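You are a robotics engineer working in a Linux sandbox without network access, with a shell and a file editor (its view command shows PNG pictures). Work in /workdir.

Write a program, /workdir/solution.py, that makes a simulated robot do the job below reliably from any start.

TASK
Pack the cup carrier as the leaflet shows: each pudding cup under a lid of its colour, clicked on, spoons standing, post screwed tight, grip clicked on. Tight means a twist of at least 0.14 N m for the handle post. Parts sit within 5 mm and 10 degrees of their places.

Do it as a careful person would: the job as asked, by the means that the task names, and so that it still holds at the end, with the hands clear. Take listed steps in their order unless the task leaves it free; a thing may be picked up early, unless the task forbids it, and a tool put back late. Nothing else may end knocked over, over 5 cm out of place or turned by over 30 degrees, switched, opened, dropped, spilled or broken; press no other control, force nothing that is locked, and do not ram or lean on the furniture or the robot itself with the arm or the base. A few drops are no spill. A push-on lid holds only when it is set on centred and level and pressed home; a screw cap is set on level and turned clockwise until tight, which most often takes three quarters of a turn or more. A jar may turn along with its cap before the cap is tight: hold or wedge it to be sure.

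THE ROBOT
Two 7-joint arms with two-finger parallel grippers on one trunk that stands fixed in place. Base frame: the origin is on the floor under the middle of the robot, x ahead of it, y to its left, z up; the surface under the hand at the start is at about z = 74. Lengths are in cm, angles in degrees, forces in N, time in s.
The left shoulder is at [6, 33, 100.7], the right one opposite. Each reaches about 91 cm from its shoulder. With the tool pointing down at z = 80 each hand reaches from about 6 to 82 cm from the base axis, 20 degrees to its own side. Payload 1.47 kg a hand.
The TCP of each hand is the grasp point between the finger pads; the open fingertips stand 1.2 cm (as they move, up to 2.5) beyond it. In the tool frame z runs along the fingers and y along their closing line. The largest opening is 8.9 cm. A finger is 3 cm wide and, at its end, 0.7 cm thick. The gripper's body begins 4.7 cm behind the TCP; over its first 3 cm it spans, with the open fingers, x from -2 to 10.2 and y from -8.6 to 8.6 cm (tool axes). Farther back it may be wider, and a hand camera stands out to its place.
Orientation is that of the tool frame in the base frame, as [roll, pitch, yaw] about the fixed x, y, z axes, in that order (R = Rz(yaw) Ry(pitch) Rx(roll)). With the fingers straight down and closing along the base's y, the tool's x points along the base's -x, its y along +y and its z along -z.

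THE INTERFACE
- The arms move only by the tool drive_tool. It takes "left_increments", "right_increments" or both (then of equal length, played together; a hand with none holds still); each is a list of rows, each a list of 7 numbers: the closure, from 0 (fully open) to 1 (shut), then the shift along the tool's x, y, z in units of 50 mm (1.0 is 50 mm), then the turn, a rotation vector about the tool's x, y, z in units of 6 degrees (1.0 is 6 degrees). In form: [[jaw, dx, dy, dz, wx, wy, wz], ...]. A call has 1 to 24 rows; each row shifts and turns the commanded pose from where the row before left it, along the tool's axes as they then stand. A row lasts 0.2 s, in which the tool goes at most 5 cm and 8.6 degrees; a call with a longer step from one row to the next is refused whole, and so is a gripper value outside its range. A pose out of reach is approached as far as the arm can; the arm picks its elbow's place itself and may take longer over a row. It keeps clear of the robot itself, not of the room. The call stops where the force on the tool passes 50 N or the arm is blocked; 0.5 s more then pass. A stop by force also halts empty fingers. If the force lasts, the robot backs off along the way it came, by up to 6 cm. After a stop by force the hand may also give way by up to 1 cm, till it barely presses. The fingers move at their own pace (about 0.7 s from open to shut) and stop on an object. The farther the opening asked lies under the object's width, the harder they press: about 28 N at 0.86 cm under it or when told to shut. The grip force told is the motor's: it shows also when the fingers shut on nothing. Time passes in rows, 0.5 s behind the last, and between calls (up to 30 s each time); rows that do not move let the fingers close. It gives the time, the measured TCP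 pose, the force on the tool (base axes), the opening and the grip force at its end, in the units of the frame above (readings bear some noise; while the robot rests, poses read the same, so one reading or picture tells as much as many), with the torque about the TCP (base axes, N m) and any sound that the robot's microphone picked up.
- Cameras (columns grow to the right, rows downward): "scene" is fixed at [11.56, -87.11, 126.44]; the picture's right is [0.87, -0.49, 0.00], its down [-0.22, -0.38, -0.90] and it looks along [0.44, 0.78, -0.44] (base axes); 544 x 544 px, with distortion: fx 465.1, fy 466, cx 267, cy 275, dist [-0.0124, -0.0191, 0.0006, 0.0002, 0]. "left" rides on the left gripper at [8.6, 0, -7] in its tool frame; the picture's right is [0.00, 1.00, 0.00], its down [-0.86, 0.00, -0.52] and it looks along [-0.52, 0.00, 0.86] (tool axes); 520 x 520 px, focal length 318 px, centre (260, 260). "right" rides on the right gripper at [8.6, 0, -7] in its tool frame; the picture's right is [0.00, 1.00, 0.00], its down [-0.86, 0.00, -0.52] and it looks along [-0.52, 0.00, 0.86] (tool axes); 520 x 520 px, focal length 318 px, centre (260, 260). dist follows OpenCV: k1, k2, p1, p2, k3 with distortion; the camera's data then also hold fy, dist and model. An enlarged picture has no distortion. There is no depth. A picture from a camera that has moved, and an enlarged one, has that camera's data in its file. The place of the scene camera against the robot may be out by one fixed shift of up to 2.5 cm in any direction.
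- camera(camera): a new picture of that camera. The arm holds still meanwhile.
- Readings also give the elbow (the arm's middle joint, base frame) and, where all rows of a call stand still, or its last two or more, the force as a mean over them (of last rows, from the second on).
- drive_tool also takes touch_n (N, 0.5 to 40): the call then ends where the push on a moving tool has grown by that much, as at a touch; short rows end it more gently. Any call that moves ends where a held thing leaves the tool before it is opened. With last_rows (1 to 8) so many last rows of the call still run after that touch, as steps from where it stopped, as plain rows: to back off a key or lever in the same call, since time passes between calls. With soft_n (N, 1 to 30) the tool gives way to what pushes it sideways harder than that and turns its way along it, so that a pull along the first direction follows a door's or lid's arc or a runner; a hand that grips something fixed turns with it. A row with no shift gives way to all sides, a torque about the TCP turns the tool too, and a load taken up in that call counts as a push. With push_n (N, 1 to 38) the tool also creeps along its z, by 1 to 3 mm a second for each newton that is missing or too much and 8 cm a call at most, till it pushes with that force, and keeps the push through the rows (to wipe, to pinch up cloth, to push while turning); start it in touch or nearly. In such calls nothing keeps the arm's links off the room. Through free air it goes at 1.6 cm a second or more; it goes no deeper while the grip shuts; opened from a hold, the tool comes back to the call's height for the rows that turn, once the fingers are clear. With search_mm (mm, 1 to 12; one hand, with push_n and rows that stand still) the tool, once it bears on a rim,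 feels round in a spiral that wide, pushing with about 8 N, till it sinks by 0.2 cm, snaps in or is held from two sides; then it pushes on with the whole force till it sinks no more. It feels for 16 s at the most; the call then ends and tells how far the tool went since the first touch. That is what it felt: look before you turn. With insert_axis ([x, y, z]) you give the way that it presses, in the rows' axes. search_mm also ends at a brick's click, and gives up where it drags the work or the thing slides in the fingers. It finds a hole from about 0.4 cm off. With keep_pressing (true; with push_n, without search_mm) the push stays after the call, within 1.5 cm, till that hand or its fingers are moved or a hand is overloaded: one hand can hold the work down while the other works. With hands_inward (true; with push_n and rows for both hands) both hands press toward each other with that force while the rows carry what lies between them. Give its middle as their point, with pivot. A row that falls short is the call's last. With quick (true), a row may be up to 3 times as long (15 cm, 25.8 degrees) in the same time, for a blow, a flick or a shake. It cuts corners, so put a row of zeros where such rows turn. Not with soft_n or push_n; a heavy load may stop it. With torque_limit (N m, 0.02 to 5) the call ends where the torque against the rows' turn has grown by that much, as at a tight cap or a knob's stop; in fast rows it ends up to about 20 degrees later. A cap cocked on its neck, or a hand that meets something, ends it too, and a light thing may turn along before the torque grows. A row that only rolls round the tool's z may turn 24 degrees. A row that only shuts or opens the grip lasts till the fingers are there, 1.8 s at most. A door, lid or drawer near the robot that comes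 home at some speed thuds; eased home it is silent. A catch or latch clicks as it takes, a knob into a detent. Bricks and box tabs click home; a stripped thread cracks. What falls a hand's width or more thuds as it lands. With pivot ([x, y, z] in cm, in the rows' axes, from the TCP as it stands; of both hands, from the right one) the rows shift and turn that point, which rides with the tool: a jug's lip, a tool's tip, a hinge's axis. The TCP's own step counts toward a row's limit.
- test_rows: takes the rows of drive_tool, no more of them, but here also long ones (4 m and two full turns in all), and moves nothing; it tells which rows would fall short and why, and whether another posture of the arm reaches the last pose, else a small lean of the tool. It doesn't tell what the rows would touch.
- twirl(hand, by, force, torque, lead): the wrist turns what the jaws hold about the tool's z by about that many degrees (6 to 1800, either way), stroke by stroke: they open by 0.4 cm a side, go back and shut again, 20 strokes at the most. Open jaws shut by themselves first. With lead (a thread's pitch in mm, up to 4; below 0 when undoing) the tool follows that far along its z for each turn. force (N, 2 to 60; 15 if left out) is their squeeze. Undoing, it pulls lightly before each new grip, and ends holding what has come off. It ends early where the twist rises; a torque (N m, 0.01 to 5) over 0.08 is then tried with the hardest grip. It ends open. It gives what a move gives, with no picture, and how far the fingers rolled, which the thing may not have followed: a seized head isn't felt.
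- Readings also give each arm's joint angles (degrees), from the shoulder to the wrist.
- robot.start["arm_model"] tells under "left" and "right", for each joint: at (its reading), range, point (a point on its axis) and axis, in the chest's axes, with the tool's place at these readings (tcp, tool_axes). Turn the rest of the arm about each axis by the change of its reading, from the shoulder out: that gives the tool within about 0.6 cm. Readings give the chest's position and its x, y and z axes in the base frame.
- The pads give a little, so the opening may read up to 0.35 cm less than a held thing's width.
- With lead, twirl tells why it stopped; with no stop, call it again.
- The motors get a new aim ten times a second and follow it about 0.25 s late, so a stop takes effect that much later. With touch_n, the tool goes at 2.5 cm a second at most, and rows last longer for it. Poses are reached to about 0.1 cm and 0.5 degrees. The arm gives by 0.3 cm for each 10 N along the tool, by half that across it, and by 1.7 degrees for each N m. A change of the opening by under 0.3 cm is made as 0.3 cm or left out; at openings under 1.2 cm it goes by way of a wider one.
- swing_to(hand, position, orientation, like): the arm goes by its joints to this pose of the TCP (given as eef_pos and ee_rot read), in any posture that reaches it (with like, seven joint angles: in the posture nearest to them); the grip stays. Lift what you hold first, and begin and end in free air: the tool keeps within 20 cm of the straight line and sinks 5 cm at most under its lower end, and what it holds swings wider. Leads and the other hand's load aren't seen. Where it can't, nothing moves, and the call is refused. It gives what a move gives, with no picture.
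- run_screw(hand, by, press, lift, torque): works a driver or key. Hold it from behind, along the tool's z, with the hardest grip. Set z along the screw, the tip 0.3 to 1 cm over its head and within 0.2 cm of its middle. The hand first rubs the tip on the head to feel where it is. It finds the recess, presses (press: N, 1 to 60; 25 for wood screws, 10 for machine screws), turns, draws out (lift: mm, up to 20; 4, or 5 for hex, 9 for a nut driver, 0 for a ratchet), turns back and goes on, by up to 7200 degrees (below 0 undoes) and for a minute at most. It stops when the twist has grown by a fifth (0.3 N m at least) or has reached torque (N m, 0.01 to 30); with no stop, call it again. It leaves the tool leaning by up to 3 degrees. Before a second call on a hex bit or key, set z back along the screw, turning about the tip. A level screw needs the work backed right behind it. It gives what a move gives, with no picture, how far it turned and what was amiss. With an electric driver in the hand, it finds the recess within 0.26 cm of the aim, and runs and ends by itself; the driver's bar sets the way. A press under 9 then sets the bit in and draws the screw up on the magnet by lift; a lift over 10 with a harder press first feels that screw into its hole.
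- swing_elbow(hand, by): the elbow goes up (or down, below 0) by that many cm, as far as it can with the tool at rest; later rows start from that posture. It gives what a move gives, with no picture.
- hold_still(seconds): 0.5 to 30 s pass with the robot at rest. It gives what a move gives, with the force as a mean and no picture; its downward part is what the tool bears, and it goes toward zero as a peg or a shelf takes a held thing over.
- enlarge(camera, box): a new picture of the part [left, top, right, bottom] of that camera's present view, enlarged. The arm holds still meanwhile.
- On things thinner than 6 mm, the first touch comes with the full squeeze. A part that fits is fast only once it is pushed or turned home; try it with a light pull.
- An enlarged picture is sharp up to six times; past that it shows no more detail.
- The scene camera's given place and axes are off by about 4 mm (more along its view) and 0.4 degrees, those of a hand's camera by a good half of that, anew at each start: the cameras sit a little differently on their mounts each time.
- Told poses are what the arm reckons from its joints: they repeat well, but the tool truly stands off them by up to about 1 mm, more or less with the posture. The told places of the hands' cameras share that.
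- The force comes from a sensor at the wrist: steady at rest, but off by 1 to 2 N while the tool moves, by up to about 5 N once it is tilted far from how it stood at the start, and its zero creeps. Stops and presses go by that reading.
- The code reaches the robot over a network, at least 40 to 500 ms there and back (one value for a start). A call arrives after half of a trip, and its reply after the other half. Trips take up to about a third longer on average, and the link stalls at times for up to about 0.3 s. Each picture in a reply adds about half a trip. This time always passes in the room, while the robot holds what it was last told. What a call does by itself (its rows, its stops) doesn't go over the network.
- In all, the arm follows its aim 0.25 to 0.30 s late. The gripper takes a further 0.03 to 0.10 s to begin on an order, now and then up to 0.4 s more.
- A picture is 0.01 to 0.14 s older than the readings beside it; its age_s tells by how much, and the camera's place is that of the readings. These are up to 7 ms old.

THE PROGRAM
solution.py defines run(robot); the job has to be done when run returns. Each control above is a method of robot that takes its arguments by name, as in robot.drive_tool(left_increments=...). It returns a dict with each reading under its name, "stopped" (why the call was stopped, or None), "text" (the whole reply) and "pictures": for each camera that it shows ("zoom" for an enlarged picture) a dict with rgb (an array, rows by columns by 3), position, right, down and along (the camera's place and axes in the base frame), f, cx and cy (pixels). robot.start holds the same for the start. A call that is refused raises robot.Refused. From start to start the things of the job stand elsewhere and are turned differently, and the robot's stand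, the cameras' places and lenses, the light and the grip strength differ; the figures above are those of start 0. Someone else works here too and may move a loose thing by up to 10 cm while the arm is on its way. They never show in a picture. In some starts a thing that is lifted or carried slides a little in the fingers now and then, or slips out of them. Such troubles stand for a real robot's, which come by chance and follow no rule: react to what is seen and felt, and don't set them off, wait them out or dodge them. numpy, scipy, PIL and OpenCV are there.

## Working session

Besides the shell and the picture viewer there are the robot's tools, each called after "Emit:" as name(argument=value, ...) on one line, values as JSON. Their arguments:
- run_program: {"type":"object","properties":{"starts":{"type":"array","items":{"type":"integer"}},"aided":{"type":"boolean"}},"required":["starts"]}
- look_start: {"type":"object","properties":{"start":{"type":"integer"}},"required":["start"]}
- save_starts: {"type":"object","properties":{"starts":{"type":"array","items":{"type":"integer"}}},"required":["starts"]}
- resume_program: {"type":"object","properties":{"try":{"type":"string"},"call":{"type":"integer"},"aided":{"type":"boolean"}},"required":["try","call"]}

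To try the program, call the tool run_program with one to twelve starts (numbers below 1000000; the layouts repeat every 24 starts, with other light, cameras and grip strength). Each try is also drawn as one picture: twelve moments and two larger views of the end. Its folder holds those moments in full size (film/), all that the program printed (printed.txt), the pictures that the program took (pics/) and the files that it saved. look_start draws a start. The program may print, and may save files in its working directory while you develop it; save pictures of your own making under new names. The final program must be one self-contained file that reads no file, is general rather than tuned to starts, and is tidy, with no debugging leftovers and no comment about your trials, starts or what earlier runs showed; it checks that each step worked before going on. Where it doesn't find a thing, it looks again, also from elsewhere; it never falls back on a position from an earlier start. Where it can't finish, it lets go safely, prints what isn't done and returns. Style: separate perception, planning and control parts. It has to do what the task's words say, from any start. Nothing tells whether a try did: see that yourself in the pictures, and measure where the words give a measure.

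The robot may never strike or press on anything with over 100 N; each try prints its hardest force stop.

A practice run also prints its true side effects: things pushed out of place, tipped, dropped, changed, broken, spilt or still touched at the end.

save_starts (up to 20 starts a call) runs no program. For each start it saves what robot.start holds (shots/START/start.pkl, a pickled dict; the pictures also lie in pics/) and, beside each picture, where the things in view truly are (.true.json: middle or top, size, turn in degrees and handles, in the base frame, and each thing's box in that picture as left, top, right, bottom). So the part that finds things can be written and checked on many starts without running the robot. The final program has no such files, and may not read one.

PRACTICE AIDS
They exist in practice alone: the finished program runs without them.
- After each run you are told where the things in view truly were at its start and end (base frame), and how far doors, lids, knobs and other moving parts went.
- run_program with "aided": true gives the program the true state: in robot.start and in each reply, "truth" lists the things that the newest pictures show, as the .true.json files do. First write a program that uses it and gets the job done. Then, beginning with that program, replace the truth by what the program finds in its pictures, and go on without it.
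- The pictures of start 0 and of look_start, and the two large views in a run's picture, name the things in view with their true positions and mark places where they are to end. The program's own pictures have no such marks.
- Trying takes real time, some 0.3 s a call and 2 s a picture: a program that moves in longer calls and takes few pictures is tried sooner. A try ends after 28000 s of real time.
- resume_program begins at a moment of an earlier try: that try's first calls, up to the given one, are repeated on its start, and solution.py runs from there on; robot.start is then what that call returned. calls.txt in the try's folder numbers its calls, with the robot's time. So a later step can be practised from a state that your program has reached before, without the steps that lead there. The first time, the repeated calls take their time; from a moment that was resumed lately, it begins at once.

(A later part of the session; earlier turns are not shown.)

```bash
cd /workdir/dev; cat src/50_scene.py
```

```text
# ======================================================================================
# Perception: the scene
# ======================================================================================


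class Part:
    """One of the things to be packed."""

    def __init__(self, kind, colour, pose, standing):
        self.kind, self.colour, self.pose = kind, colour, pose
        self.standing = standing  # upright on something level
        self.score = 0.0  # how well the last pictures bore this pose out
        self.seat, self.stops = None, 0
        self.is_hemmed_in = False  # other parts are being taken out of its way
        self.label_votes, self.label_read = np.zeros(180), False

    def __str__(self):
        return f"{self.colour} {self.kind.name}" if self.colour in FLAVOURS else self.kind.name

    @property
    def shape(self):
        return self.kind.shape

    @property
    def middle(self):
        return self.pose(self.shape.middle)

    @property
    def is_upside_down(self):
        return self.pose.tilt > 120

    @property
    def model(self):
        sunk = self.standing and (self.kind is SPOONS or self.kind.name == "cup" and self.seat)
        return Model(self.shape, self.colour, self.kind.entry + 0.4 if sunk else -1.0)

    def spread(self, shift):
        """How far its pose may be off, along and about its own axes, if it may have shifted that much."""
        if self.standing:
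            return shift, shift, 0.0, 0.0, 0.0, 10 * shift * (self.kind is GRIPS)
        return shift, shift, shift, 12 * shift, 12 * shift, 12 * shift * (self.kind in (SPOONS, GRIPS))


class Seat:
    """The place of one part in the carrier's frame, perhaps on top of another seat."""

    def __init__(self, kind, at, colour=None, base=None, rise=0.0):
        self.kind, self.at, self.colour, self.base = kind, at, colour, base
        self.pose = upright((*at, PLATE_TOP + rise))
        self.part, self.tries = None, 0

    def __str__(self):
        return f"{self.colour + ' ' if self.colour else ''}{self.kind.name} at {self.at}"

    @property
    def is_filled(self):
        return bool(self.part or self.base and self.base.part and self.base.part.kind is LIDDED_CUPS)

    def takes(self, part):
        return not self.is_filled and part.kind.name == self.kind.name and self.colour in (None, part.colour)


def seats_for(pattern):
    """All seats, given the colour for each ring."""
    cups = [Seat(CUPS, at, colour) for at, colour in zip(RINGS, pattern)]
    lids = [Seat(LIDS, at, cup.colour, cup, LID_ON_CUP) for at, cup in zip(RINGS, cups)]
    post = Seat(POSTS, (0, 0))
    return cups + lids + [Seat(SPOONS, at) for at in SOCKETS] + [post, Seat(GRIPS, (0, 0), None, post, GRIP_ON_POST)]


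class Scene:
    """All that is known of the table."""

    def __init__(self, carrier):
        self.carrier = self.board = carrier
        self.board_low, self.board_high = np.append(-PLATE_HALF, -BOARD_THICKNESS), np.append(PLATE_HALF, 0.0)
        self.leaflet = None
        self.holders, self.rack = [], []
        self.parts, self.seats = [], []

    @property
    def board_level(self):
        return self.board.p[2]

    @property
    def table_level(self):
        return self.board.p[2] - BOARD_THICKNESS

    def move_carrier(self, pose):
        change, self.carrier = pose @ self.carrier.inverse(), pose
        for part in self.parts:
            if part.seat:
                part.pose = change @ part.pose

    def seat_pose(self, seat):
        pose = self.carrier @ seat.pose
        if seat.base and seat.base.part:
            return pose.moved(flat(seat.base.part.pose.p - pose.p))
        return pose

    def settle(self, part, most):
        """Sets a part on its floor if it seems to hover or sink by no more than so much."""
        points = part.pose(part.shape.corners)
        lowest = points[points[:, 2].argmin()]
        sunk = (self.floor(lowest) or self.table_level) - lowest[2]
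        if not part.standing and abs(sunk) < most:
            part.pose = part.pose.moved(sunk * Z)

    def add(self, part):
        self.settle(part, 0.35)
        self.parts.append(part)

    def fill(self, seat, part):
        seat.part, part.seat = part, seat

    def unseat(self, part):
        if part.seat:
            part.seat.part = part.seat = None

    def forget(self, part):
        self.unseat(part)
        self.parts.remove(part)

    def join(self, lid):
        """Makes one part of a lid that is clicked on and its cup."""
        lid.seat.base.part.kind = LIDDED_CUPS
        self.forget(lid)

    def undone(self):
        return [seat for seat in self.seats if not seat.is_filled]

    def loose(self, kind=None):
        return [part for part in self.parts if (kind is None or part.kind is kind) and not part.seat]

    def strays(self):
        """The parts that have fallen on the carrier or against it, or are hemmed in."""
        def is_astray(part):
            pose = self.carrier.inverse() @ part.pose
            near = np.abs(pose(part.shape.middle)[:2]) < PLATE_HALF + (0.0 if part.standing else 4.0)
            return part.is_hemmed_in or near.all() and not any(
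                seat.kind.name == part.kind.name and pose.tilt < 10 and np.linalg.norm(pose.p - seat.pose.p) < 0.8
                for seat in self.seats)

        return list(filter(is_astray, self.loose()))

    def lacks(self, kind, colour=None):
        """Whether there are fewer such parts than seats for them."""
        kinds = [part.kind for part in self.parts if colour in (None, part.colour)]
        found = sum(other is kind or other is LIDDED_CUPS and kind.name in ("cup", "lid") for other in kinds)
        return found < sum(seat.kind is kind and colour in (None, seat.colour) for seat in self.seats)

    def is_complete(self):
        return not any(self.lacks(seat.kind, seat.colour) for seat in self.seats)

    def things(self, *but):
        """Every known thing but these parts, as (shape, pose)."""
        things = [(CARRIER, self.carrier)] + [(HOLDER, pose) for pose in self.holders]
        things += [(LEAFLET, self.leaflet)] if self.leaflet else []
        return things + [(part.shape, part.pose) for part in self.parts if part not in but]

    def is_blocked(self, pose, part):
        """Whether a loose part is in the way of a part in this pose."""
        trial = Part(part.kind, part.colour, pose, True)
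        return any(contact(trial, other) > 0 for other in self.parts if other is not part and not other.seat)

    def has_room_for(self, part):
        """Whether a part that seems to be seen could really be there."""
        points = part.pose(part.shape.corners)
        behind, across, _ = self.leaflet.inverse()(points).T
        if ((behind > 0.3) & (np.abs(across) < LEAFLET.corners[:, 1].max() - 0.5)).any():
            return False
        if part.standing and abs((self.floor(part.pose.p) or 0.0) - part.pose.p[2]) > 0.1:
            return False
        return points[:, 2].min() > self.table_level - 0.7 and all(
            contact(part, other) < 0.15 or lies_on(part, other) or lies_on(other, part) for other in self.parts)

    def inside_board(self, point):
        """How far inside the board's outline a point lies."""
        local = self.board.inverse()(point)
        return min((local - self.board_low)[:2].min(), (self.board_high - local)[:2].min())

    def is_on_table(self, point):
        """Whether a part could lie there: on the board, just before it, or beside or behind it."""
        return self.inside_board(point) > -22 and self.board.inverse()(point)[0] > self.board_low[0] - 4

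    def floor(self, point):
        """The height at which a part would stand there, or None where it would tip off the board."""
        if (np.abs(self.carrier.inverse()(point)[:2]) < PLATE_HALF).all():
            return self.board_level + PLATE_TOP
        inside = self.inside_board(point)
        return self.board_level if inside > -0.3 else self.table_level if inside < -1.9 else None


def find_carrier(scene, views):
    """The carrier's pose from views straight down, wherever it is in them; or None."""
    spots = np.array([view.on_level(view.centre, scene.board_level) for view in views])
    taken = [seat.at for seat in scene.seats if seat.part]
    model = carrier_model(taken)
    evidence, found = Evidence(model, views), []
    for guess in scan(model, views, [turn(yaw * Z) for yaw in range(-28, 29, 4)],
                      spots.min(0) - 16, spots.max(0) + 16, scene.board_level, 0.6, 2):
        pose = evidence.fit(guess, (1, 1, 0.05 if scene.seats else 1.5, 0, 0, 3), (5, 4, 3, 2))
        share, count = evidence.match(pose, 2.0)
        if share > (0.35 if taken else 0.5) and count > 0.45 * len(model.points):
            found.append((share, pose))
    return max(found, key=lambda pair: pair[0])[1] if found else None


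def track_carrier(scene, views, held=None):
    """The carrier's pose as these views show it, or None if they show that it is not about where it was."""
    evidence = Evidence(CARRIER_MODEL, views, scene.things(held)[1:])
    pose = evidence.fit(scene.carrier, (0.3, 0.3, 0.05, 0, 0, 1.0), (8, 5, 3, 2, 2))
    share, count = evidence.match(pose, 1.5)
    if count < 20:
        return scene.carrier
    return pose if share > 0.45 else None


def find_board(scene, views):
    """Sets the board's extent: on each side, the first long straight edge outside the carrier."""
    for axis, side in itertools.product((0, 1), (1, -1)):
        offsets = np.arange(PLATE_HALF[axis] + 1.5, (26.0, 56.0)[axis], 0.08)
        grid = np.zeros((len(offsets), 120, 3))
        grid[..., axis] = side * offsets[:, None]
        grid[..., 1 - axis] = np.linspace(-1, 1, 120) * (30.0, 12.0)[axis]
        slopes, counts = np.zeros((2, len(offsets), 120))
        for view in views:
            pixels = view.project(scene.board(grid))
            light = np.log(view.sample(view.channel("white"), pixels))
            slopes += np.abs(gaussian_filter1d(light, 1.5, axis=0, order=1)) * view.shows(pixels)
            counts += view.shows(pixels)
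        strength = np.percentile(slopes / np.maximum(counts, 1), 35, axis=1)
        strength /= np.median(strength[strength > 0])
        least = max(2.8, (0.05, 0.5)[axis] * strength.max())
        peaks = (strength >= maximum_filter(strength, 13)) & (strength >= min(least, strength.max()))
        (scene.board_high if side > 0 else scene.board_low)[axis] = side * offsets[peaks.argmax()]


def find_leaflet(scene, views):
    """The leaflet's pose, or None."""
    half = LEAFLET.corners[:, 1].max() * Y
    model = DrawnModel(LEAFLET, [straight_line(0.97 * half, -0.97 * half, -Z, 50),
                                 straight_line(half + Z, half + 12 * Z, Y, 30),
                                 straight_line(Z - half, 12 * Z - half, -Y, 30)])
    turns = [turn(yaw * Z) @ turn(LEAFLET_LEAN * Y) for yaw in range(-20, 21, 2)]
    evidence, centre = Evidence(model, views), scene.carrier.p
    poses = [evidence.fit(guess, (1.5, 1.5, 0.3, 0, 1.0, 3), (8, 5, 3, 2), pivot=guess.p)
             for guess in scan(model, views, turns, centre + (13, -22, 0), centre + (29, 22, 0),
                               scene.table_level + LEAFLET_FOOT, 0.8, 3)]
    best = max(poses, key=lambda pose: evidence.match(pose, 1.5)[0])
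    return best if evidence.match(best, 1.5)[0] > 0.55 else None


def read_pattern(scene, views):
    """The colour for each ring as the leaflet's view from above shows it, or None."""
    pattern, patch = [], lathe((0.3, 0), (0.55, 0), sides=12)[:, ::-1]
    for disc in LEAFLET_DISCS:
        votes = dict.fromkeys(FLAVOURS, 0)
        for view in views:
            pixels = view.project(scene.leaflet(disc + patch))
            if view.shows(pixels).all():
                red, green, blue = np.median(view.sample(view.rgb, pixels[None])[0], axis=0)
                hue = bearing((red - green, (red + green) / 2 - blue))
                if red > 1.2 * blue:
                    votes["pink" if hue < 33 else "brown" if hue < 57 else "yellow"] += 1
        pattern.append(max(votes, key=votes.get) if any(votes.values()) else None)
    return pattern if all(pattern) else None


def refine(part, evidence, shift, reaches):
    """Fits a part's pose to the views; gives how well they bear it out, from 0 to 1."""
    axes = upright(part.pose.p, part.pose.yaw).R if part.standing else part.pose.R
    part.pose = evidence.fit(part.pose, part.spread(shift), reaches, axes, part.pose.p if part.standing else None)
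    part.score = evidence.score(part.pose)
    return part.score


def find_spoon_turn(spoon, evidence):
    """Turns a standing spoon about its stem if the views clearly show it so."""
    def score(yaw):
        pose = evidence.fit(spoon.pose @ upright((0, 0, 0), yaw), (0.15, 0.15, 0, 1.5, 1.5, 0), (6, 4, 3, 2),
                            pivot=spoon.pose.p)
        return evidence.match(pose, 1.0)[0]

    unturned = score(0)
    if unturned < 0.7:
        best, yaw = max((score(yaw), yaw) for yaw in range(-85, 91, 5))
        if best > max(0.6, unturned + 0.25):
            spoon.pose = spoon.pose @ upright((0, 0, 0), yaw)


def find_lid_face(scene, lid, evidence):
    """Turns a lid over if a close view shows its thin rim where its dome should be, or the other way round."""
    slant = angle_between(lid.pose.axis, evidence.views[0].pose.p - lid.middle)
    domed = lid.pose if slant < 90 else lid.pose @ LID_TURNED_OVER
    hollow = evidence.ring_contrast(domed, 2.45, 2.65, 1.08) > evidence.ring_contrast(domed, 1.85, 2.15, 1.58) + 0.015
    if abs(slant - 90) > 35 and hollow != (slant > 90):
        lid.pose, lid.standing = lid.pose @ LID_TURNED_OVER, False
        scene.settle(lid, 0.8)


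def track(scene, part, views, held=None):
    """Fits the place of a part, at its known height, to close views; tells whether it is there."""
    base = part.seat.base.part if part.seat and part.seat.base else None
    evidence = Evidence(part.model, views, scene.things(part, base, held))
    if part.kind is SPOONS and part.standing:
        evidence.others = ()
        find_spoon_turn(part, evidence)
        return evidence.colour_share(part.pose) > 0.2
    spread = (0.3, 0.3, 0.0, 0.0, 0.0, 3.0 * (part.kind is GRIPS or not part.standing))
    part.pose = evidence.fit(part.pose, spread, (14, 10, 7, 5, 3, 2))
    part.score = evidence.score(part.pose, coloured=0.15)
    there = part.score > 0.4 or bool(part.colour) and evidence.rough_match(part.pose) > 0.65
    if there and part.kind is LIDS and not part.seat:
        find_lid_face(scene, part, evidence)
    return there


def locate_load(load, view):
    """The pose of a held part in the tool frame, as a picture of that hand shows it; None if it shows it nowhere."""
    evidence, tool = Evidence(Model(load.part.shape, load.part.colour), [view]), view.tool
    guess, pads = tool @ load.pose, tool((0, 0, fingertip(load.grasp.width) - 1))
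    firm = evidence.fit(guess, (0.2, 0.2, 0.02, 0.3, 0.3, 0.5), (10, 7, 5, 3, 2, 2), tool.R, pads)
    options = [(evidence.match(firm, 1.5)[0] + (0.45 if load.part.kind is SPOONS else 0.12), firm)]
    if options[0][0] < 1.0:
        for drop, swung in itertools.product((0.0, 0.7, 1.4, 2.1), (0, -10, 10, -20, 20, -30, 30, -42, 42)):
            pose = evidence.fit(guess.moved(-drop * Z).turned(swung * tool.R[:, 1], pads),
                                (0.25, 0.2, 0.5, 0.3, 5.0, 0.5), (18, 14, 10, 7, 5, 3, 2, 2), tool.R, pads)
            share, count = evidence.match(pose, 1.5)
            options.append((share * min(1.0, count / 50) - 0.004 * guess.apart(pose)[1], pose))
    pose = max(options, key=lambda option: option[0])[1]
    seen = evidence.match(pose, 1.5)[0] > (0.62 if load.part.kind is POSTS else 0.45)
    return tool.inverse() @ pose if seen else None


def best_cover(shape, turns, places, views, masks):
    """Of all these turns and places of a shape's bulk, the pose that lies most on the masks, and by how much."""
    points, bulk = shape.surface[::max(1, len(shape.surface) // 60)], shape.surface.mean(0)
    cloud = (places[:, None, None] + (points - bulk) @ turns.transpose(0, 2, 1)).reshape(-1, len(points), 3)
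    cover = seen = 0.0
    for view, mask in zip(views, masks):
        pixels = view.project(cloud)
        cover, seen = cover + view.sample(mask, pixels).mean(1), seen + view.shows(pixels).mean(1)
    score = cover / (seen + 0.2)
    place, R = divmod(score.argmax(), len(turns))
    return Pose(places[place] - turns[R] @ bulk, turns[R]), score.max()


def resting_turns(kind):
    """The ways in which a part may lie, in groups of similar ones."""
    groups = []
    for rest in [np.eye(3)] + kind.rests:
        yaws = [[0.0]] if abs(rest[2, 2]) > 0.99 else np.arange(0, 360, 11.25).reshape(4, -1)
        groups += [[turn(yaw * Z) @ rest for yaw in quarter] for quarter in yaws]
    return groups


def explain_blob(scene, colour, view, pixel, views):
    """The part that best accounts for a patch of colour, and how well; a standing one is tried first."""
    spot = view.on_level(pixel, scene.board_level + 3)
    views = [other for other in views if np.abs(other.project(spot) - other.centre).max() < 0.6 * other.size[0]]
    masks = [other.soft_mask(colour) for other in views]
    sight = Evidence(None, views, scene.things())
    best, kinds = (0.0, None), KINDS_OF_COLOUR[colour]
    if any(seat.tries for seat in scene.seats if seat.base) and scene.lacks(CUPS, colour) and scene.lacks(LIDS, colour):
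        kinds += (LIDDED_CUPS,)
    for standing, kind in itertools.product((True, False), kinds):
        if not standing and best[0] > 0.96 and scene.inside_board(best[1].pose.p) > 1.5:
            break
        heights = scene.table_level + kind.shape.surface[:, 2].min() + np.arange(0.5, 11.0, 0.6)
        for turns in [[turn(scene.board.yaw * Z)]] if standing else resting_turns(kind):
            guess, cover = best_cover(kind.shape, np.array(turns),
                                      np.array([view.on_level(pixel, height) for height in heights]), views, masks)
            floor = scene.floor(guess.p)
            if cover < 0.25 or standing and floor is None:
                continue
            if standing:
                bulk = kind.shape.surface[:, 2].mean() + (1.8 if kind is SPOONS else 0.0)
                guess = Pose(view.on_level(pixel, floor + bulk) - bulk * Z, guess.R)
            part = Part(kind, colour, guess, standing)
            sight.model = part.model
            share = refine(part, sight, 1.0, (10, 8, 6, 4, 3, 2))
            share += 0.07 if standing else -0.1 * (part.pose.tilt > 120)
            if share > best[0] and scene.has_room_for(part):
                best = (share, part)
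    return best


def find_parts(scene, views, near=None):
    """Adds the coloured parts that these views show, anywhere or near a point, and that the scene doesn't hold."""
    known = [np.zeros(view.free.shape, bool) for view in views]

    def account_for(shape, pose):
        for image, view in zip(known, views):
            image |= cv2.dilate(view.silhouette(shape, pose).astype(np.uint8), np.ones((5, 5))) > 0

    for thing in scene.things()[1:]:
        account_for(*thing)
    for colour in KINDS_OF_COLOUR:
        tried = [~view.masks[colour] for view in views]
        while True:
            blobs = []
            for i, view in enumerate(views):
                _, labels, stats, centres = cv2.connectedComponentsWithStats((~tried[i] & ~known[i]).astype(np.uint8))
                for label in np.flatnonzero(stats[1:, cv2.CC_STAT_AREA] > 60) + 1:
                    spot = view.on_level(centres[label], scene.board_level + 2)
                    area = stats[label, cv2.CC_STAT_AREA] * ((view.pose.p[2] - spot[2]) / view.f) ** 2
                    sought = scene.is_on_table(spot) if near is None else np.linalg.norm(spot - near) < 7
                    if (1.2 if colour == "teal" else 7.0) < area < 80 and sought:
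                        off_centre = np.linalg.norm(centres[label] - view.centre) / view.f
                        blobs.append((off_centre - min(area, 15) / 15, i, labels == label, centres[label]))
            if not blobs:
                break
            _, i, blob, pixel = min(blobs, key=lambda item: item[0])
            tried[i] |= blob
            share, part = explain_blob(scene, colour, views[i], pixel, views)
            if share > 0.6:
                scene.add(part)
                account_for(part.shape, part.pose)
                if part.kind.name == "cup":
                    read_label(scene, part, views)


def find_lids_on_cups(scene, views):
    """Adds the missing lids that lie on cups of their colour, where they make no patch of their own."""
    for cup in [part for part in scene.parts if part.kind is CUPS and part.seat]:
        if scene.lacks(LIDS, cup.colour):
            lid = Part(LIDS, cup.colour, cup.pose.moved((LID_ON_CUP + 0.3) * Z), False)
            bare = Evidence(cup.model, views, scene.things(cup)).score(cup.pose)
            score = refine(lid, Evidence(lid.model, views, scene.things(cup)), 0.4, (6, 4, 3, 2))
            if score > max(0.6, bare) and lies_on(lid, cup) and scene.has_room_for(lid):
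                scene.add(lid)


def find_spoons_in_holders(scene, views):
    """Adds the missing spoons that stand in the rack or in the carrier, whichever way they face."""
    for holder in scene.rack + [scene.seat_pose(seat) for seat in scene.undone() if seat.kind is SPOONS]:
        spoon = Part(SPOONS, "teal", holder, True)
        if scene.lacks(SPOONS) and not scene.is_blocked(holder, spoon):
            if Evidence(spoon.model, views, scene.things()).colour_share(holder) > 0.35:
                scene.add(spoon)


def lies_on(lid, cup):
    return lid.kind is LIDS and cup.kind is CUPS and cup.pose.inverse()(lid.middle)[2] > CUP.height


def contact(a, b):
    """The share of one part's surface that lies against another part."""
    if np.linalg.norm(a.middle - b.middle) > a.shape.radius + b.shape.radius:
        return 0.0
    return np.mean(cKDTree(a.pose(a.shape.surface)).query(b.pose(b.shape.surface))[0] < 0.45)


def sharp_spots(scene, views, count):
    """Where on the table the views show most sharp edges that nothing known accounts for."""
    low, cell = scene.board.p[:2] + scene.board_low[:2] + (0.5, -16), 0.5
    size = np.ceil(((scene.board_high - scene.board_low)[:2] + (16, 32)) / cell).astype(int)
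    grid = np.dstack([*(low[:, None, None] + cell * np.indices(size)), np.full(size, scene.board_level + 1)])
    edges, seen = np.zeros((2, *size))
    corners = box_corners(scene.board_low[None], scene.board_high[None])[0]
    near_side = corners[:4].repeat(2, 0) * (1, 1.5, 1) - np.tile([[0, 0, 0], [5, 0, 0]], (4, 1))
    for view in views:
        known = sum(view.silhouette(*thing) for thing in scene.things()).astype(np.uint8)
        for side in (near_side, corners[[4, 5, 6, 7]], corners[[0, 1, 4, 5]], corners[[2, 3, 6, 7]]):
            view.paint(known, scene.board(side), 1)
        light = np.log(view.channel("white") + 10)
        slopes = [np.hypot(*np.gradient(cv2.GaussianBlur(light, (0, 0), blur))) for blur in (1.0, 3.0)]
        sharp = np.clip(slopes[0] - 1.3 * slopes[1] - 0.005, 0, 0.04) * view.free
        sharp[cv2.dilate(known, np.ones((9, 9))) > 0] = 0
        pixels = view.project(grid)
        edges += view.sample(cv2.GaussianBlur(sharp, (0, 0), 2.0), pixels) * view.shows(pixels)
        seen += view.shows(pixels)
    heat = gaussian_filter(edges / (seen + 1), 2.0 / cell)
    peaks = np.argwhere(heat >= maximum_filter(heat, 13))
    return [grid[tuple(peak)] for peak in sorted(peaks, key=lambda peak: -heat[tuple(peak)])[:count]]


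def colourless_at(scene, kind, views, rest, low, high, floor):
    """Candidates for the post or the grip resting in this way on this floor, between two corners."""
    model, standing = Model(kind.shape, None), rest[2, 2] > 0.99
    evidence = Evidence(model, views, scene.things())
    yaws = range(0, 360 if abs(rest[2, 2]) < 0.99 else 1 if kind is POSTS else 180, 12)
    height = floor - kind.shape.lowest(Pose(R=rest))
    for guess in scan(model, views, [turn(yaw * Z) @ rest for yaw in yaws], low, high, height,
                      0.3 if len(yaws) == 1 else 0.4, 6 if len(yaws) == 1 else 2, 90):
        for stands in {standing, standing and kind is POSTS}:
            part = Part(kind, None, guess, stands)
            for shift in (0.4, 0.3):
                refine(part, evidence, shift, (4, 3, 2, 2))
            part.score = evidence.score(part.pose, 1.0, 100) + 0.05 * stands
            if scene.has_room_for(part):
                yield part


def find_colourless(scene, kind, views, near=None):
    """The post or the grip, standing or else lying, found by its edges; or None."""
    found = []
    if kind is POSTS and near is None:
        found += colourless_at(scene, kind, views, np.eye(3), *scene.board([scene.board_low, scene.board_high]),
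                               scene.board_level)
    for spot in sharp_spots(scene, views, 6) if near is None else [near]:
        if any(part.score > (0.5 if kind is POSTS else 0.75) for part in found):
            break
        close = sorted(views, key=lambda view: np.linalg.norm(view.pose.inverse()(spot) * (2, 2, 1)))[:5]
        floors = {scene.floor(spot + shift) for shift in (2 * X, -2 * X, 2 * Y, -2 * Y)} - {None}
        reach = 1 + kind.shape.radius * 0.8
        for rest, floor in itertools.product([np.eye(3)] + kind.rests, floors):
            found += colourless_at(scene, kind, close, rest, spot - reach, spot + reach, floor)
    best = max(found, key=lambda part: part.score, default=None)
    return best if best and best.score > 0.5 else None


def is_doubtful(scene, part):
    """Whether a part that was found from afar needs a closer look."""
    if part.kind in (POSTS, SPOONS) and part.standing:
        return False
    return not part.standing or part.score < 0.75 or scene.inside_board(part.pose.p) < 1.0


def add_colourless(scene, views, near=None):
    """Adds the post and the grip if they are missing and these views show them, anywhere or near a point."""
    for kind in filter(scene.lacks, (POSTS, GRIPS)):
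        part = find_colourless(scene, kind, views, near)
        if part:
            scene.add(part)


def find_again(scene, part, views):
    """Puts in the place of a doubtful part whatever these views show there."""
    scene.forget(part)
    if part.colour:
        find_parts(scene, views, part.middle)
        find_lids_on_cups(scene, views)
    else:
        add_colourless(scene, views, part.middle)


def drop_missing(scene, views):
    """Takes from the scene the parts that these views show to be gone."""
    covered = [seat.base.part for seat in scene.seats if seat.base and seat.part]
    for part in [part for part in scene.parts if part not in covered]:
        evidence = Evidence(part.model, views, scene.things(part, *covered))
        if evidence.match(part.pose)[1] < 40:
            continue
        if part.seat and part.colour:
            there = evidence.colour_share(part.pose) > 0.2
        else:
            trial = Part(part.kind, part.colour, part.pose, part.standing)
            there = refine(trial, evidence, 0.3, (5, 3, 2)) > (0.2 if part.kind is SPOONS else 0.4)
            there &= np.linalg.norm(trial.middle - part.middle) < 0.6
        if not there:
            scene.forget(part)


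def update_parts(scene, views):
    drop_missing(scene, views)
    find_spoons_in_holders(scene, views)
    find_parts(scene, views)
    find_lids_on_cups(scene, views)
    add_colourless(scene, views)


def read_label(scene, cup, views):
    """Gathers where round a cup's wall its white label is; turns the cup's frame so that it is the front."""
    count, others = len(cup.label_votes), scene.things(cup)
    wall = cup.pose(lathe((2.24, 2.55), (2.28, 2.95), (2.32, 3.35), sides=count)).reshape(3, count, 3)
    outward = lathe((1.0, -0.1), sides=count) @ cup.pose.R.T
    for view in views:
        sight = view.pose.p - wall
        distance = np.linalg.norm(sight, axis=2)
        facing = (sight * outward).sum(2) / distance
        pixels = view.project(wall)
        shown = view.shows(pixels) & (facing > 0.12) & (view.sample(view.depth(others), pixels) > distance)
        if shown.any():
            light = view.sample(view.rgb, pixels).mean(2)
            pale = np.clip((0.3 - view.sample(view.channel(cup.colour), pixels) / light) / 0.15, -1, 1)
            if cup.colour == "brown":  # what its glossy wall mirrors is pale too, but darker than the label
                pale = np.minimum(pale, np.clip((light - np.clip(95 - 80 * facing, 45, 78)) / 20, -0.5, 1))
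            cup.label_votes += (pale * shown * (facing - 0.1) * (20 / distance) ** 3).mean(0)
    half = round(LABEL_HALF_WIDTH * count / 360)
    scores = sum(np.roll(cup.label_votes, k) for k in range(-half, half + 1))
    shift = int(gaussian_filter1d(scores, 2.0, mode="wrap").argmax()) - count // 2
    cup.pose = cup.pose @ upright((0, 0, 0), shift * 360 / count)
    cup.label_votes = np.roll(cup.label_votes, -shift)
    for view in views:
        eye = cup.pose.inverse()(view.pose.p) - 3 * Z
        edge_on = abs(abs(bearing(-eye)) - LABEL_HALF_WIDTH) < 32
        cup.label_read |= bool(edge_on and angle_between(eye, Z) > 23 and np.linalg.norm(eye) < 30)
```

```bash
cd /workdir/dev; cat src/61_moves.py src/70_hand.py
```

```text
# ======================================================================================
# Planning: grasps and moves
# ======================================================================================

Goal = namedtuple("Goal", "pose seat entry cost")  # a pose for a part; without a seat, a stop on its way
Move = namedtuple("Move", "part hand grasp goal")
Slide = namedtuple("Slide", "part hand tool shift")  # with shut fingers on top of the part
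Handover = namedtuple("Handover", "part giver giving taker taking meeting")  # which turns the part over

HANDS_APART = 18.0  # from where a hand comes straight at the other


class Grasp(namedtuple("Grasp", "hold width opening cost height")):
    """A way to take a part; hold is the tool's pose in the part's frame."""

    def standoff(self, shape):
        """How far back along the fingers their tips are clear of the part."""
        local = self.hold.inverse()(shape.surface)
        return fingertip(self.opening) - local[np.abs(local[:, 0]) < 2.5, 2].min() + 1.3

    def play(self, shape):
        """How much room the open hand leaves the part; none if the closed hand would run into it."""
        local = self.hold.inverse()(shape.surface)
        if box_distance(local, *hand_boxes(self.width)).min() < -0.1:
            return 0.0
        return box_distance(local, *hand_boxes(self.opening)).min() + 0.5


def backed(tool, distance):
    return tool.moved(-distance * tool.axis)


def lean_cost(rise):
    """What it costs to work with fingers whose direction has this upward part."""
    lean = np.degrees(np.arccos(np.clip(-rise, -1, 1)))
    return np.minimum(lean / 25, (lean / 25) ** 2) + lean / 100 + np.where(rise > 0.05, math.inf, 0.0)


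def grasps_of(kind, pose, cramped):
    """Every grasp of a part that comes more or less from above; cramped ones leave the fingers hardly any play."""
    grasps = []
    plays = [(0.5, shift, 2.0) for shift in (0.0, 0.3, -0.3)] if cramped else [(1.7, 0.0, 0.0), (0.9, 0.0, 1.0)]
    for pinch in kind.pinches:
        if pinch.bites is TIP_BITES and pose.tilt < 20:
            continue
        spin = 0.0
        if pinch.sides is ANY_TURN or pinch.bites is TIP_BITES:
            spin = bearing(pose.R.T @ Z) if 10 < pose.tilt < 170 else 0.0 if pose.tilt > 90 else -pose.yaw
        for side, tilt in itertools.product(pinch.sides, range(-180, 180, 6)):
            R = turn((side + spin) * Z) @ turn(tilt * Y) @ POINTING_DOWN
            _, closing, fingers = (pose.R @ R).T
            if fingers[2] > -0.35 or abs(closing[2]) > 0.55:
                continue
            for (depth, offset, cost), (play, shift, tightness) in itertools.product(pinch.bites, plays):
                if abs(offset + shift) <= 1.2:
                    hold = Pose(pinch.height * Z - R @ (offset + shift, 0.0, fingertip(pinch.width) - depth), R)
                    opening = min(MAX_OPENING, max(pinch.width, 1.5) + play)
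                    cost += tightness + 2 * abs(closing[2])
                    grasps.append(Grasp(hold, pinch.width, opening, cost, pinch.height))
    return grasps


def comes_to_rest(scene, kind, pose):
    """The pose that a part takes when it is let go of in this one."""
    if kind is LIDS and 1 <= pose.tilt < 65:
        return upright(flat(pose.p) + scene.board_level * Z)
    return pose


def tilted(pose, tilt):
    """A pose's turn, changed as little as it takes to have this tilt."""
    hinge = unit(cross(Z, pose.axis)) if 1 < pose.tilt < 179 else pose.R[:, 1]
    return turn((tilt - pose.tilt) * hinge) @ pose.R


class MovePlanner:
    """Finds how to get one part to a seat: at once, or by way of stops where it is taken anew."""

    GAIN = 0.25  # a move has to be that much easier to be worth searching on for

    def __init__(self, scene, hands, part, shunned, seats=(), without=(), cramped=False):
        self.scene, self.hands, self.part, self.shunned = scene, hands, part, shunned
        self.seats, self.cramped = seats, cramped
        self.obstacles = Obstacles(scene, part, *without)
        self.costs, self.outlooks = {}, {}

    def station_cost(self, hand, grasp, pose, lift):
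        """What it costs to close or open the fingers on the part in this pose, and to lift or lower it there."""
        tool = pose @ grasp.hold
        key = (hand, grasp.opening, lift, *np.round(tool.p, 1), *np.round(tool.R[:, ::2].ravel(), 2))
        if key not in self.costs:
            self.costs[key] = self.assess(hand, grasp, tool, lift)
        return self.costs[key]

    def assess(self, hand, grasp, tool, lift):
        arm, obstacles, shape = hand.arm, self.obstacles, self.part.shape
        least = 0.02 if self.cramped else 0.18
        if arm.strain(tool) == math.inf or obstacles.room(tool, grasp.width) < least:
            return math.inf
        standoff = grasp.standoff(shape)
        clear, lifted = backed(tool, standoff), tool.moved(lift * Z)
        cost = max(arm.strain(pose) for pose in (tool, clear, lifted))
        if cost == math.inf:
            return cost
        room = obstacles.FAR if hand.load else grasp.play(shape)
        if room < 0.7:
            return math.inf
        for pose, opening in ((tool, grasp.opening), (backed(tool, standoff / 2), grasp.opening),
                              (clear, grasp.opening), (tool.moved(lift / 2 * Z), grasp.width), (lifted, grasp.width)):
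            room = min(room, obstacles.room(pose, opening))
            if room < least:
                return math.inf
        return cost + (6 if self.cramped else 2) * max(0.0, 0.9 - room) + 2.5 * count_failures(self.shunned, hand, tool)

    def estimator(self, goals):
        """A function that tells for a grasp the least that each of these goals can cost."""
        ups = np.array([goal.pose.R[2] for goal in goals])
        heights = np.array([goal.pose.p[2] for goal in goals]) - self.scene.board_level
        costs = np.array([goal.cost for goal in goals])

        def estimates(grasp):
            lowest = heights + (ups @ grasp.hold(padded_hand(round(grasp.width, 1))[1]).T).min(1)
            return np.where(lowest > 0.04, costs + lean_cost(ups @ grasp.hold.axis), math.inf)

        return estimates

    def best_goal(self, hand, grasp, goals, estimates, limit, leads_on=lambda goal: True):
        """The goal that costs least with this grasp, if less than the limit, and that cost."""
        best = None
        for i in np.argsort(estimates, kind="stable"):
            if estimates[i] >= limit - self.GAIN * bool(best):
                break
            goal = goals[i]
            if goal.seat and self.part.kind is POSTS and angle_between(grasp.hold.axis, -Z) > 3:
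                continue
            cost = estimates[i] + self.station_cost(hand, grasp, goal.pose, goal.entry + 1.5)
            if cost < limit and leads_on(goal):
                best, limit = goal, cost
        return best, limit

    def best_move(self, pose, goals, limit, leads_on=lambda goal: True):
        """The easiest move from a pose to one of the goals, or None."""
        if not goals:
            return None
        best, lift, estimates = None, self.part.kind.entry + 1.5, self.estimator(goals)
        options = [(grasp.cost + lean_cost(pose.R[2] @ grasp.hold.axis), grasp)
                   for grasp in grasps_of(self.part.kind, pose, self.cramped)]
        options = [(cost + estimates(grasp).min(), cost, grasp) for cost, grasp in options if cost < limit]
        for least, cost, grasp in sorted(options, key=lambda option: option[0]):
            if least >= limit:
                break
            for rank, hand in enumerate(self.hands):
                picking = cost + 0.2 * rank + self.station_cost(hand, grasp, pose, lift)
                if picking + least - cost < limit:
                    goal, placing = self.best_goal(hand, grasp, goals, estimates(grasp), limit - picking, leads_on)
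                    if goal:
                        best, limit = Move(self.part, hand, grasp, goal), picking + placing - self.GAIN
        return best

    def seat_goals(self):
        """The poses in which the part would fill a seat that is free."""
        scene, part = self.scene, self.part
        return [Goal(scene.seat_pose(seat) @ upright((0, 0, 0), yaw), seat, part.kind.entry, 0.0)
                for seat in self.seats if seat.takes(part) and not scene.is_blocked(scene.seat_pose(seat), part)
                for yaw in part.kind.turns]

    def free_spots(self, radius, count=10):
        """Places on the board with room around them, and what each costs."""
        scene = self.scene
        xs, ys = (np.arange(scene.board_low[i] + radius, scene.board_high[i] - radius, 1.5) for i in (0, 1))
        spots = scene.board(np.array([(x, y, 0.0) for x in xs for y in ys]))
        tall = self.obstacles.points[self.obstacles.points[:, 2] > scene.board_level + 0.3]
        room = cKDTree(tall[:, :2]).query(spots[:, :2])[0] - radius
        costs = 0.25 * np.maximum(0, 5 - room) + np.abs(spots[:, 1]) / 80
        costs += 0.1 * np.maximum(0, scene.board(scene.board_low)[0] + 8 - spots[:, 0])
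        chosen = []
        for i in np.argsort(costs):
            if room[i] > 1.0 and len(chosen) < count and all(np.linalg.norm(spots[i] - p) > 6 for p, _ in chosen):
                chosen.append((spots[i], costs[i]))
        return chosen

    def standing_stops(self):
        scene, part = self.scene, self.part
        if part.kind is not SPOONS:
            return [Goal(upright(spot, yaw), None, 0.0, cost)
                    for spot, cost in self.free_spots(2.8) for yaw in range(0, 360, 30)]
        holders = scene.rack + [scene.seat_pose(seat) for seat in scene.undone() if seat.takes(part) and self.seats]
        return [Goal(upright(holder.p, yaw), None, part.kind.entry, 0.0)
                for holder in holders if not scene.is_blocked(holder, part) for yaw in range(0, 360, 30)]

    def lying_stops(self, pose):
        """Stops on the board at which the part lies, or from which it tips over the right way up."""
        kind, shape, stops = self.part.kind, self.part.shape, []
        rests = [(tilted(pose, Pose(R=kind.rests[0]).tilt), rise) for rise in (0.0, 0.7, 1.4)]
        if kind is LIDS:
            rests = [(tilted(pose, min(pose.tilt, 62)), rise) for rise in ((0, 2, 4.5) if pose.tilt > 65 else (0,))]
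        if pose.tilt > 150:
            rests.append((tilted(pose, 180), 0.0))
        for (spot, cost), (rest, rise), yaw in itertools.product(self.free_spots(shape.radius), rests,
                                                                 range(0, 360, 30)):
            stop = Pose((0, 0, 0), turn(yaw * Z) @ rest)
            stop = stop.moved(spot - flat(stop(shape.middle)) + (rise - shape.lowest(stop)) * Z)
            stops.append(Goal(stop, None, 0.0, cost + 0.5 + rise))
        return stops

    def plan(self, pose, stops, limit):
        """The first move of a way to a seat with so many stops, or None."""
        if stops == 0:
            return self.best_move(pose, self.seat_goals(), limit)
        goals = self.standing_stops()
        if pose.tilt > 10 and (stops > 1 or self.part.kind is LIDS):
            goals += self.lying_stops(pose)
        budget = iter(range(12))

        def leads_on(goal):
            key = (stops, limit, *np.round(goal.pose.p), *np.round(goal.pose.axis, 1), round(goal.pose.yaw))
            if key not in self.outlooks and next(budget, None) is not None:
                rest = comes_to_rest(self.scene, self.part.kind, goal.pose)
                self.outlooks[key] = self.plan(rest, stops - 1, limit) is not None
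            return self.outlooks.get(key, False)

        return self.best_move(pose, goals, limit, leads_on)

    def way_out(self, pose, keep_off=None):
        """The easiest move from a pose to any stop, well away from a point if one is given; or None."""
        goals = self.standing_stops()
        if pose.tilt > 10 or self.part.kind is SPOONS:
            goals += self.lying_stops(pose)
        goals = [goal for goal in goals if keep_off is None or np.linalg.norm(flat(goal.pose.p - keep_off)) > 14]
        return self.best_move(pose, goals, 25.0)


EFFORTS = ((0, 2.5), (0, 5.0), (1, 5.0), (0, 9.0), (1, 9.0), (2, 9.0), (0, 14.0), (1, 14.0), (2, 14.0))  # stops, cost
MOST_STOPS = 5  # for one part


def plan_to_seat(scene, hands, parts, seats, shunned, efforts):
    """The first move of the easiest way for one of these parts to one of these seats, or None."""
    planners = [MovePlanner(scene, hands, part, shunned, seats) for part in parts
                if any(seat.takes(part) for seat in seats) and not part.is_upside_down]
    for (stops, limit), planner in itertools.product(efforts, planners):
        made = planner.part.stops
        if made + stops <= MOST_STOPS:
            move = planner.plan(planner.part.pose, stops, limit if stops else limit + 1.5 * made)
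            if move:
                return move
    return None


def plan_slide(planner):
    """How to slide a part to where it can be taken, or None."""
    scene, part, obstacles = planner.scene, planner.part, planner.obstacles
    surface = part.pose(part.shape.surface)
    spot = part.pose(SPOON_BOWL * Z) if part.kind is SPOONS else part.middle
    top = flat(spot) + surface[np.linalg.norm((surface - spot)[:, :2], axis=1) < 1.2, 2].max() * Z
    floor = scene.floor(spot)
    if floor is None or surface[:, 2].min() > floor + 0.4 or part.standing and part.kind is not LIDS:
        return None
    tall = cKDTree(obstacles.points[obstacles.points[:, 2] > floor + 0.3])
    least = min(0.3, tall.query(surface)[0].min() - 0.05)
    shifts = [length * toward(direction) for length in (3, 6) for direction in range(0, 360, 30)]
    shifts = [shift for shift in shifts if scene.floor(spot + shift) == floor and scene.is_on_table(spot + 1.5 * shift)
              and all(tall.query(surface + t * shift)[0].min() > least for t in np.linspace(0.1, 1, 10))]
    for shift in sorted(shifts, key=lambda shift: -np.minimum(tall.query(surface + shift)[0], 6).mean())[:6]:
        press = plan_press(planner.hands, obstacles, top + 0.3 * unit(shift), shift)
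        if press and not count_failures(planner.shunned, *press) and planner.way_out(part.pose.moved(shift)):
            return Slide(part, *press, shift)
    return None


def plan_handover(planner):
    """How one hand can take a part that lies upside down and pass it to the other, top first; or None."""
    part, options = planner.part, []
    pick = part.is_upside_down and planner.best_move(part.pose, [Goal(part.pose.moved(8 * Z), None, 0.0, 0.0)], 25.0)
    if not pick:
        return None
    _, giver, giving, _ = pick
    taker = next(hand for hand in planner.hands if hand is not giver)
    in_the_way = giving.hold(Shape(*box_corners(*hand_boxes(giving.width))).surface)
    takings = (grasp for grasp in sorted(grasps_of(part.kind, Pose(), False), key=lambda grasp: grasp.cost)
               if angle_between(grasp.hold.axis, -Z) < 1 and abs(grasp.hold.R[:, 1] @ giving.hold.R[:, 1]) < 0.14
               and box_distance(grasp.hold.inverse()(in_the_way), *hand_boxes(grasp.opening)).min() > 0.3)
    for taking, x, rise, spin in itertools.product(itertools.islice(takings, 2), (42, 48), (22, 28), ANY_TURN):
        meeting = Pose((x, 0.0, planner.scene.board_level + rise), turn(-90 * taker.arm.sign * X) @ turn(spin * Z))
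        stations = [(hand, backed(meeting @ grasp.hold, distance))
                    for hand, grasp in ((giver, giving), (taker, taking)) for distance in (0.0, HANDS_APART)]
        cost = sum(hand.arm.strain(tool) + 2.5 * count_failures(planner.shunned, hand, tool) for hand, tool in stations)
        if cost < math.inf and all(planner.obstacles.room(tool, MAX_OPENING) > 1.5 for _, tool in stations):
            sagging = 1 - abs((meeting @ giving.hold).R[2, 1])
            options.append((cost + 0.5 * sagging, Handover(part, giver, giving, taker, taking, meeting)))
    return min(options, key=lambda option: option[0])[1] if options else None


def plan_clearing(scene, hands, part, shunned, cramped):
    """A move that takes away one of the neighbours that keep a part from being taken, or None."""
    def is_free_without(others):
        planner = MovePlanner(scene, hands, part, shunned, (), others, cramped)
        return bool(planner.way_out(part.pose) or not cramped and plan_slide(planner))

    footprint = cKDTree(part.pose(part.shape.surface)[:, :2])
    gaps = {other: footprint.query(other.pose(other.shape.surface)[:, :2])[0].min() for other in scene.parts
            if other is not part and (other.colour or not other.seat)}
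    blockers = sorted((other for other in gaps if gaps[other] < 10), key=gaps.get, reverse=True)
    if not blockers or not is_free_without(blockers):
        return None
    for other in list(blockers):
        if len(blockers) > 1 and is_free_without([blocker for blocker in blockers if blocker is not other]):
            blockers.remove(other)
    for blocker in blockers[::-1]:
        move = MovePlanner(scene, hands, blocker, shunned).way_out(blocker.pose, part.middle)
        if move:
            part.is_hemmed_in = True
            return move
    return None


def plan_rescue(scene, hands, part, shunned):
    """A move, slide or handover that gets a part out of an awkward place or makes room for that, or None."""
    planner = MovePlanner(scene, hands, part, shunned)
    return (plan_handover(planner) or planner.way_out(part.pose) or plan_slide(planner)
            or plan_clearing(scene, hands, part, shunned, False)
            or MovePlanner(scene, hands, part, shunned, cramped=True).way_out(part.pose)
            or plan_clearing(scene, hands, part, shunned, True))


def plan_move(scene, hands, shunned):
    """The next move for the first step that is not done, or None; what has fallen on the carrier goes first."""
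    seats = [seat for seat in scene.undone() if seat.kind is scene.undone()[0].kind]
    parts = scene.strays() or [part for part in scene.loose() if any(seat.takes(part) for seat in seats)]
    parts.sort(key=lambda part: (not part.standing, part.middle[1]))
    move = None
    if seats[0].kind is SPOONS:
        move = plan_to_seat(scene, hands, [part for part in parts if part.standing], seats[:1], shunned, EFFORTS[:3])
    move = move or plan_to_seat(scene, hands, parts, seats, shunned, EFFORTS[:4] if scene.strays() else EFFORTS)
    for part in parts:
        if part.stops < MOST_STOPS:
            move = move or plan_rescue(scene, hands, part, shunned)
    return move


def plan_put_down(scene, hand, shunned):
    """A goal on the board at which a hand can be rid of its load, or None."""
    part, held, grasp = hand.load
    planner = MovePlanner(scene, [hand], part, shunned)
    goals = [] if part.kind is SPOONS else planner.standing_stops()
    goals += [goal._replace(cost=goal.cost + 3) for goal in planner.lying_stops(hand.pose @ held)]
    goals += [Goal(upright(spot, yaw), None, 0.0, cost + 12) for spot, cost in planner.free_spots(6.0)
              for yaw in range(0, 360, 30)]
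    goals = [goal._replace(pose=goal.pose.moved(rise * Z), cost=goal.cost + 3 * rise)
             for goal in goals for rise in (0.0, 0.4, 1.0)]
    grasp = grasp._replace(hold=held.inverse())
    return planner.best_goal(hand, grasp, goals, planner.estimator(goals)(grasp), 50.0)[0] if goals else None


def plan_press(hands, obstacles, point, shift=0 * X):
    """A hand and a tool pose in which its shut fingers stand on a point and can go on by a shift, or None."""
    options = []
    for (rank, hand), heading, lean in itertools.product(enumerate(hands), ANY_TURN, (0, -8, -16, -28)):
        tool = backed(tool_pose(point, heading, lean * Y), fingertip(0.0))
        way = [tool.moved(step) for step in (3 * Z, 0 * Z, shift / 2, shift)]
        strain = max(hand.arm.strain(pose) for pose in way)
        if strain < math.inf:
            room = min(obstacles.room(pose, 0.0) for pose in way)
            if room > 0.1:
                options.append((strain + 0.7 * rank - lean / 6 + 2 * max(0.0, 0.7 - room), hand, tool))
    return min(options, key=lambda option: option[0])[1:] if options else None
# ======================================================================================
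# Control: one hand
# ======================================================================================

SQUEEZE = 0.9  # how far under a part's width the fingers are told to close


class Trouble(Exception):
    """A step did not go as planned."""


class NoWay(Trouble):
    """A hand cannot get to a pose."""


def thinned(start, poses, step):
    """As few of these poses as rows of this length allow."""
    kept = []
    for pose, after in zip(poses, poses[1:] + [None]):
        if after is None or np.greater((kept or [start])[-1].apart(after), (step, 8.2)).any():
            kept.append(pose)
    return kept


class Hand:
    """An arm with its gripper and camera."""

    def __init__(self, robot, side):
        self.robot, self.side = robot, side
        self.arm = Arm(side, robot.start)
        self.read(robot.start)
        self.camera = Camera(robot.start["pictures"][side], self.pose)
        self.asked_opening, self.load = MAX_OPENING, None

    def read(self, reply):
        angles = reply[self.side + "_ee_rot"]
        self.pose = Pose(reply[self.side + "_eef_pos"], Rotation.from_euler("xyz", angles, degrees=True).as_matrix())
        self.opening = reply[self.side + "_grip_width"]
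        self.force = np.array(reply[self.side + "_contact_force"])
        self.joints = reply[self.side + "_joint angles"]
        self.roll = self.arm.roll_sign * self.joints[6]
        self.stopped, self.text = reply.get("stopped"), reply.get("text", "")

    @property
    def twist(self):
        """How far the arm has drifted from the posture that the plans count on."""
        return max(abs(self.joints[2]), abs(self.roll - self.arm.posture(self.pose).roll))

    def look(self):
        """A view of the hand's camera, without its load."""
        view = self.look_at_load()
        if self.load:
            view.hide(self.load.part.shape, self.pose @ self.load.pose)
        return view

    def look_at_load(self):
        picture = self.robot.camera(camera=self.side)["pictures"][self.side]
        return View(picture, self.camera, self.pose, round(self.opening, 1))

    def rows(self, poses, openings):
        changes = [before.inverse() @ pose for before, pose in zip([self.pose] + poses, poses)]
        return np.array([[1 - opening / MAX_OPENING, *change.p / 5, *turn_of(change.R) / 6]
                         for change, opening in zip(changes, openings)])

    def can_follow(self, poses):
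        """Whether the arm would reach all these poses in turn, from its present posture."""
        poses = poses[::-math.ceil(len(poses) / 24)][::-1]
        rows = self.rows(poses, [self.asked_opening] * len(poses))
        return "fall short" not in self.robot.test_rows(**{self.side + "_increments": rows.tolist()})["text"]

    def drive(self, poses, openings=None, **options):
        """Runs one row for each pose, up to a stop."""
        openings = openings or [self.asked_opening] * len(poses)
        self.asked_opening = openings[-1]
        for rows in np.array_split(self.rows(poses, openings), math.ceil(len(poses) / 24)):
            self.read(self.robot.drive_tool(**{self.side + "_increments": rows.tolist()}, **options))
            self.check_load()
            if "out of reach" in self.text and self.pose.apart(poses[-1])[0] > 0.5:
                raise NoWay(f"the {self.side} arm fell short")
            if self.stopped:
                if not options:
                    raise Trouble(f"the {self.side} arm was stopped")
                return

    def check_load(self):
        if self.load and ("left the tool" in self.text or self.opening < self.load.grasp.width - 0.65):
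            part, self.load = self.load.part, None
            raise Trouble(f"the {part} slipped from the fingers")

    def follow(self, legs, opening):
        """Goes along the legs of a route; the fingers take their new opening once the first is behind."""
        poses, openings = [], []
        for i, leg in enumerate(legs):
            leg = thinned((poses or [self.pose])[-1], leg, 4.5 if i == 1 else 3.0)
            leg += leg[-1:] * (i < len(legs) - 1)
            poses += leg
            openings += [self.asked_opening if i == 0 and len(legs) > 1 else opening] * len(leg)
        self.drive(poses, openings)

    def untwist(self):
        """Gives the arm the posture that the plans count on; the hand has to be in free air."""
        angles = Rotation.from_matrix(self.pose.R).as_euler("xyz", degrees=True)
        with suppress(self.robot.Refused):
            self.read(self.robot.swing_to(hand=self.side, position=self.pose.p.tolist(), orientation=angles.tolist(),
                                          like=[float(angle) for angle in self.arm.joints(self.pose)]))
        self.check_load()

    def move_to(self, goal, tolerance=0.3):
        """Goes straight to a pose, and again if the arm stays behind."""
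        for _ in range(3):
            self.drive(thinned(self.pose, self.arm.sweep(self.pose, goal, roll=self.roll), 2.0))
            miss = goal.p - self.pose.p
            if max(np.linalg.norm(flat(miss)), abs(miss[2]) / 3) < tolerance and self.pose.apart(goal)[1] < 0.7:
                return

    def feel_to(self, goal, force=3.0, step=0.3):
        """Goes slowly to a pose or a touch; gives how far from the pose it ended."""
        way = unit(goal.p - self.pose.p)
        count = math.ceil(self.pose.apart(goal)[0] / step)
        self.drive([goal.moved(-way * step * k) if k < count - 1 else self.pose.moved(way * 0.1)
                    for k in range(count - 1, -1, -1)] + [goal] * (count == 1), touch_n=force)
        return (goal.p - self.pose.p) @ way

    def set_opening(self, opening):
        self.drive([self.pose], [opening])

    def grip(self, width):
        """Closes the fingers on something of this width; tells whether it is there."""
        self.set_opening(max(0.0, width - SQUEEZE))
        return abs(self.opening - width) < 0.45

    def release(self):
        load, self.load = self.load, None
        load.part.pose = self.pose @ load.pose
        self.set_opening(load.grasp.opening)

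    def push_down(self, force):
        """Pushes down by as far as the arm gives under this force, and eases off; tells whether something clicked."""
        way = -Z - 0.24 * toward(self.arm.azimuth(self.pose))
        depths = np.arange(0.2, 0.064 * force + 0.5, 0.2)
        self.drive([self.pose.moved(way * depth) for depth in depths], touch_n=force)
        clicked = "snap" in self.text
        if self.force[2] > 4:
            self.drive([self.pose.moved(-way * 0.055 * self.force[2])])
        return clicked or "snap" in self.text

    def work_in(self, force):
        """Feels round for the hole under the load and pushes it in; tells whether something clicked."""
        self.drive([self.pose] * 2, push_n=force, search_mm=4, insert_axis=(self.pose.R.T @ -Z).tolist())
        return "snap" in self.text

    def twirl(self, angle, torque):
        """Screws in what the fingers hold and ends open; tells whether the twist reached the torque."""
        self.load = None
        self.read(self.robot.twirl(hand=self.side, by=angle, force=25, torque=torque, lead=1.0))
        self.asked_opening = min(MAX_OPENING, self.opening)
        return "rose to the torque" in self.text
```

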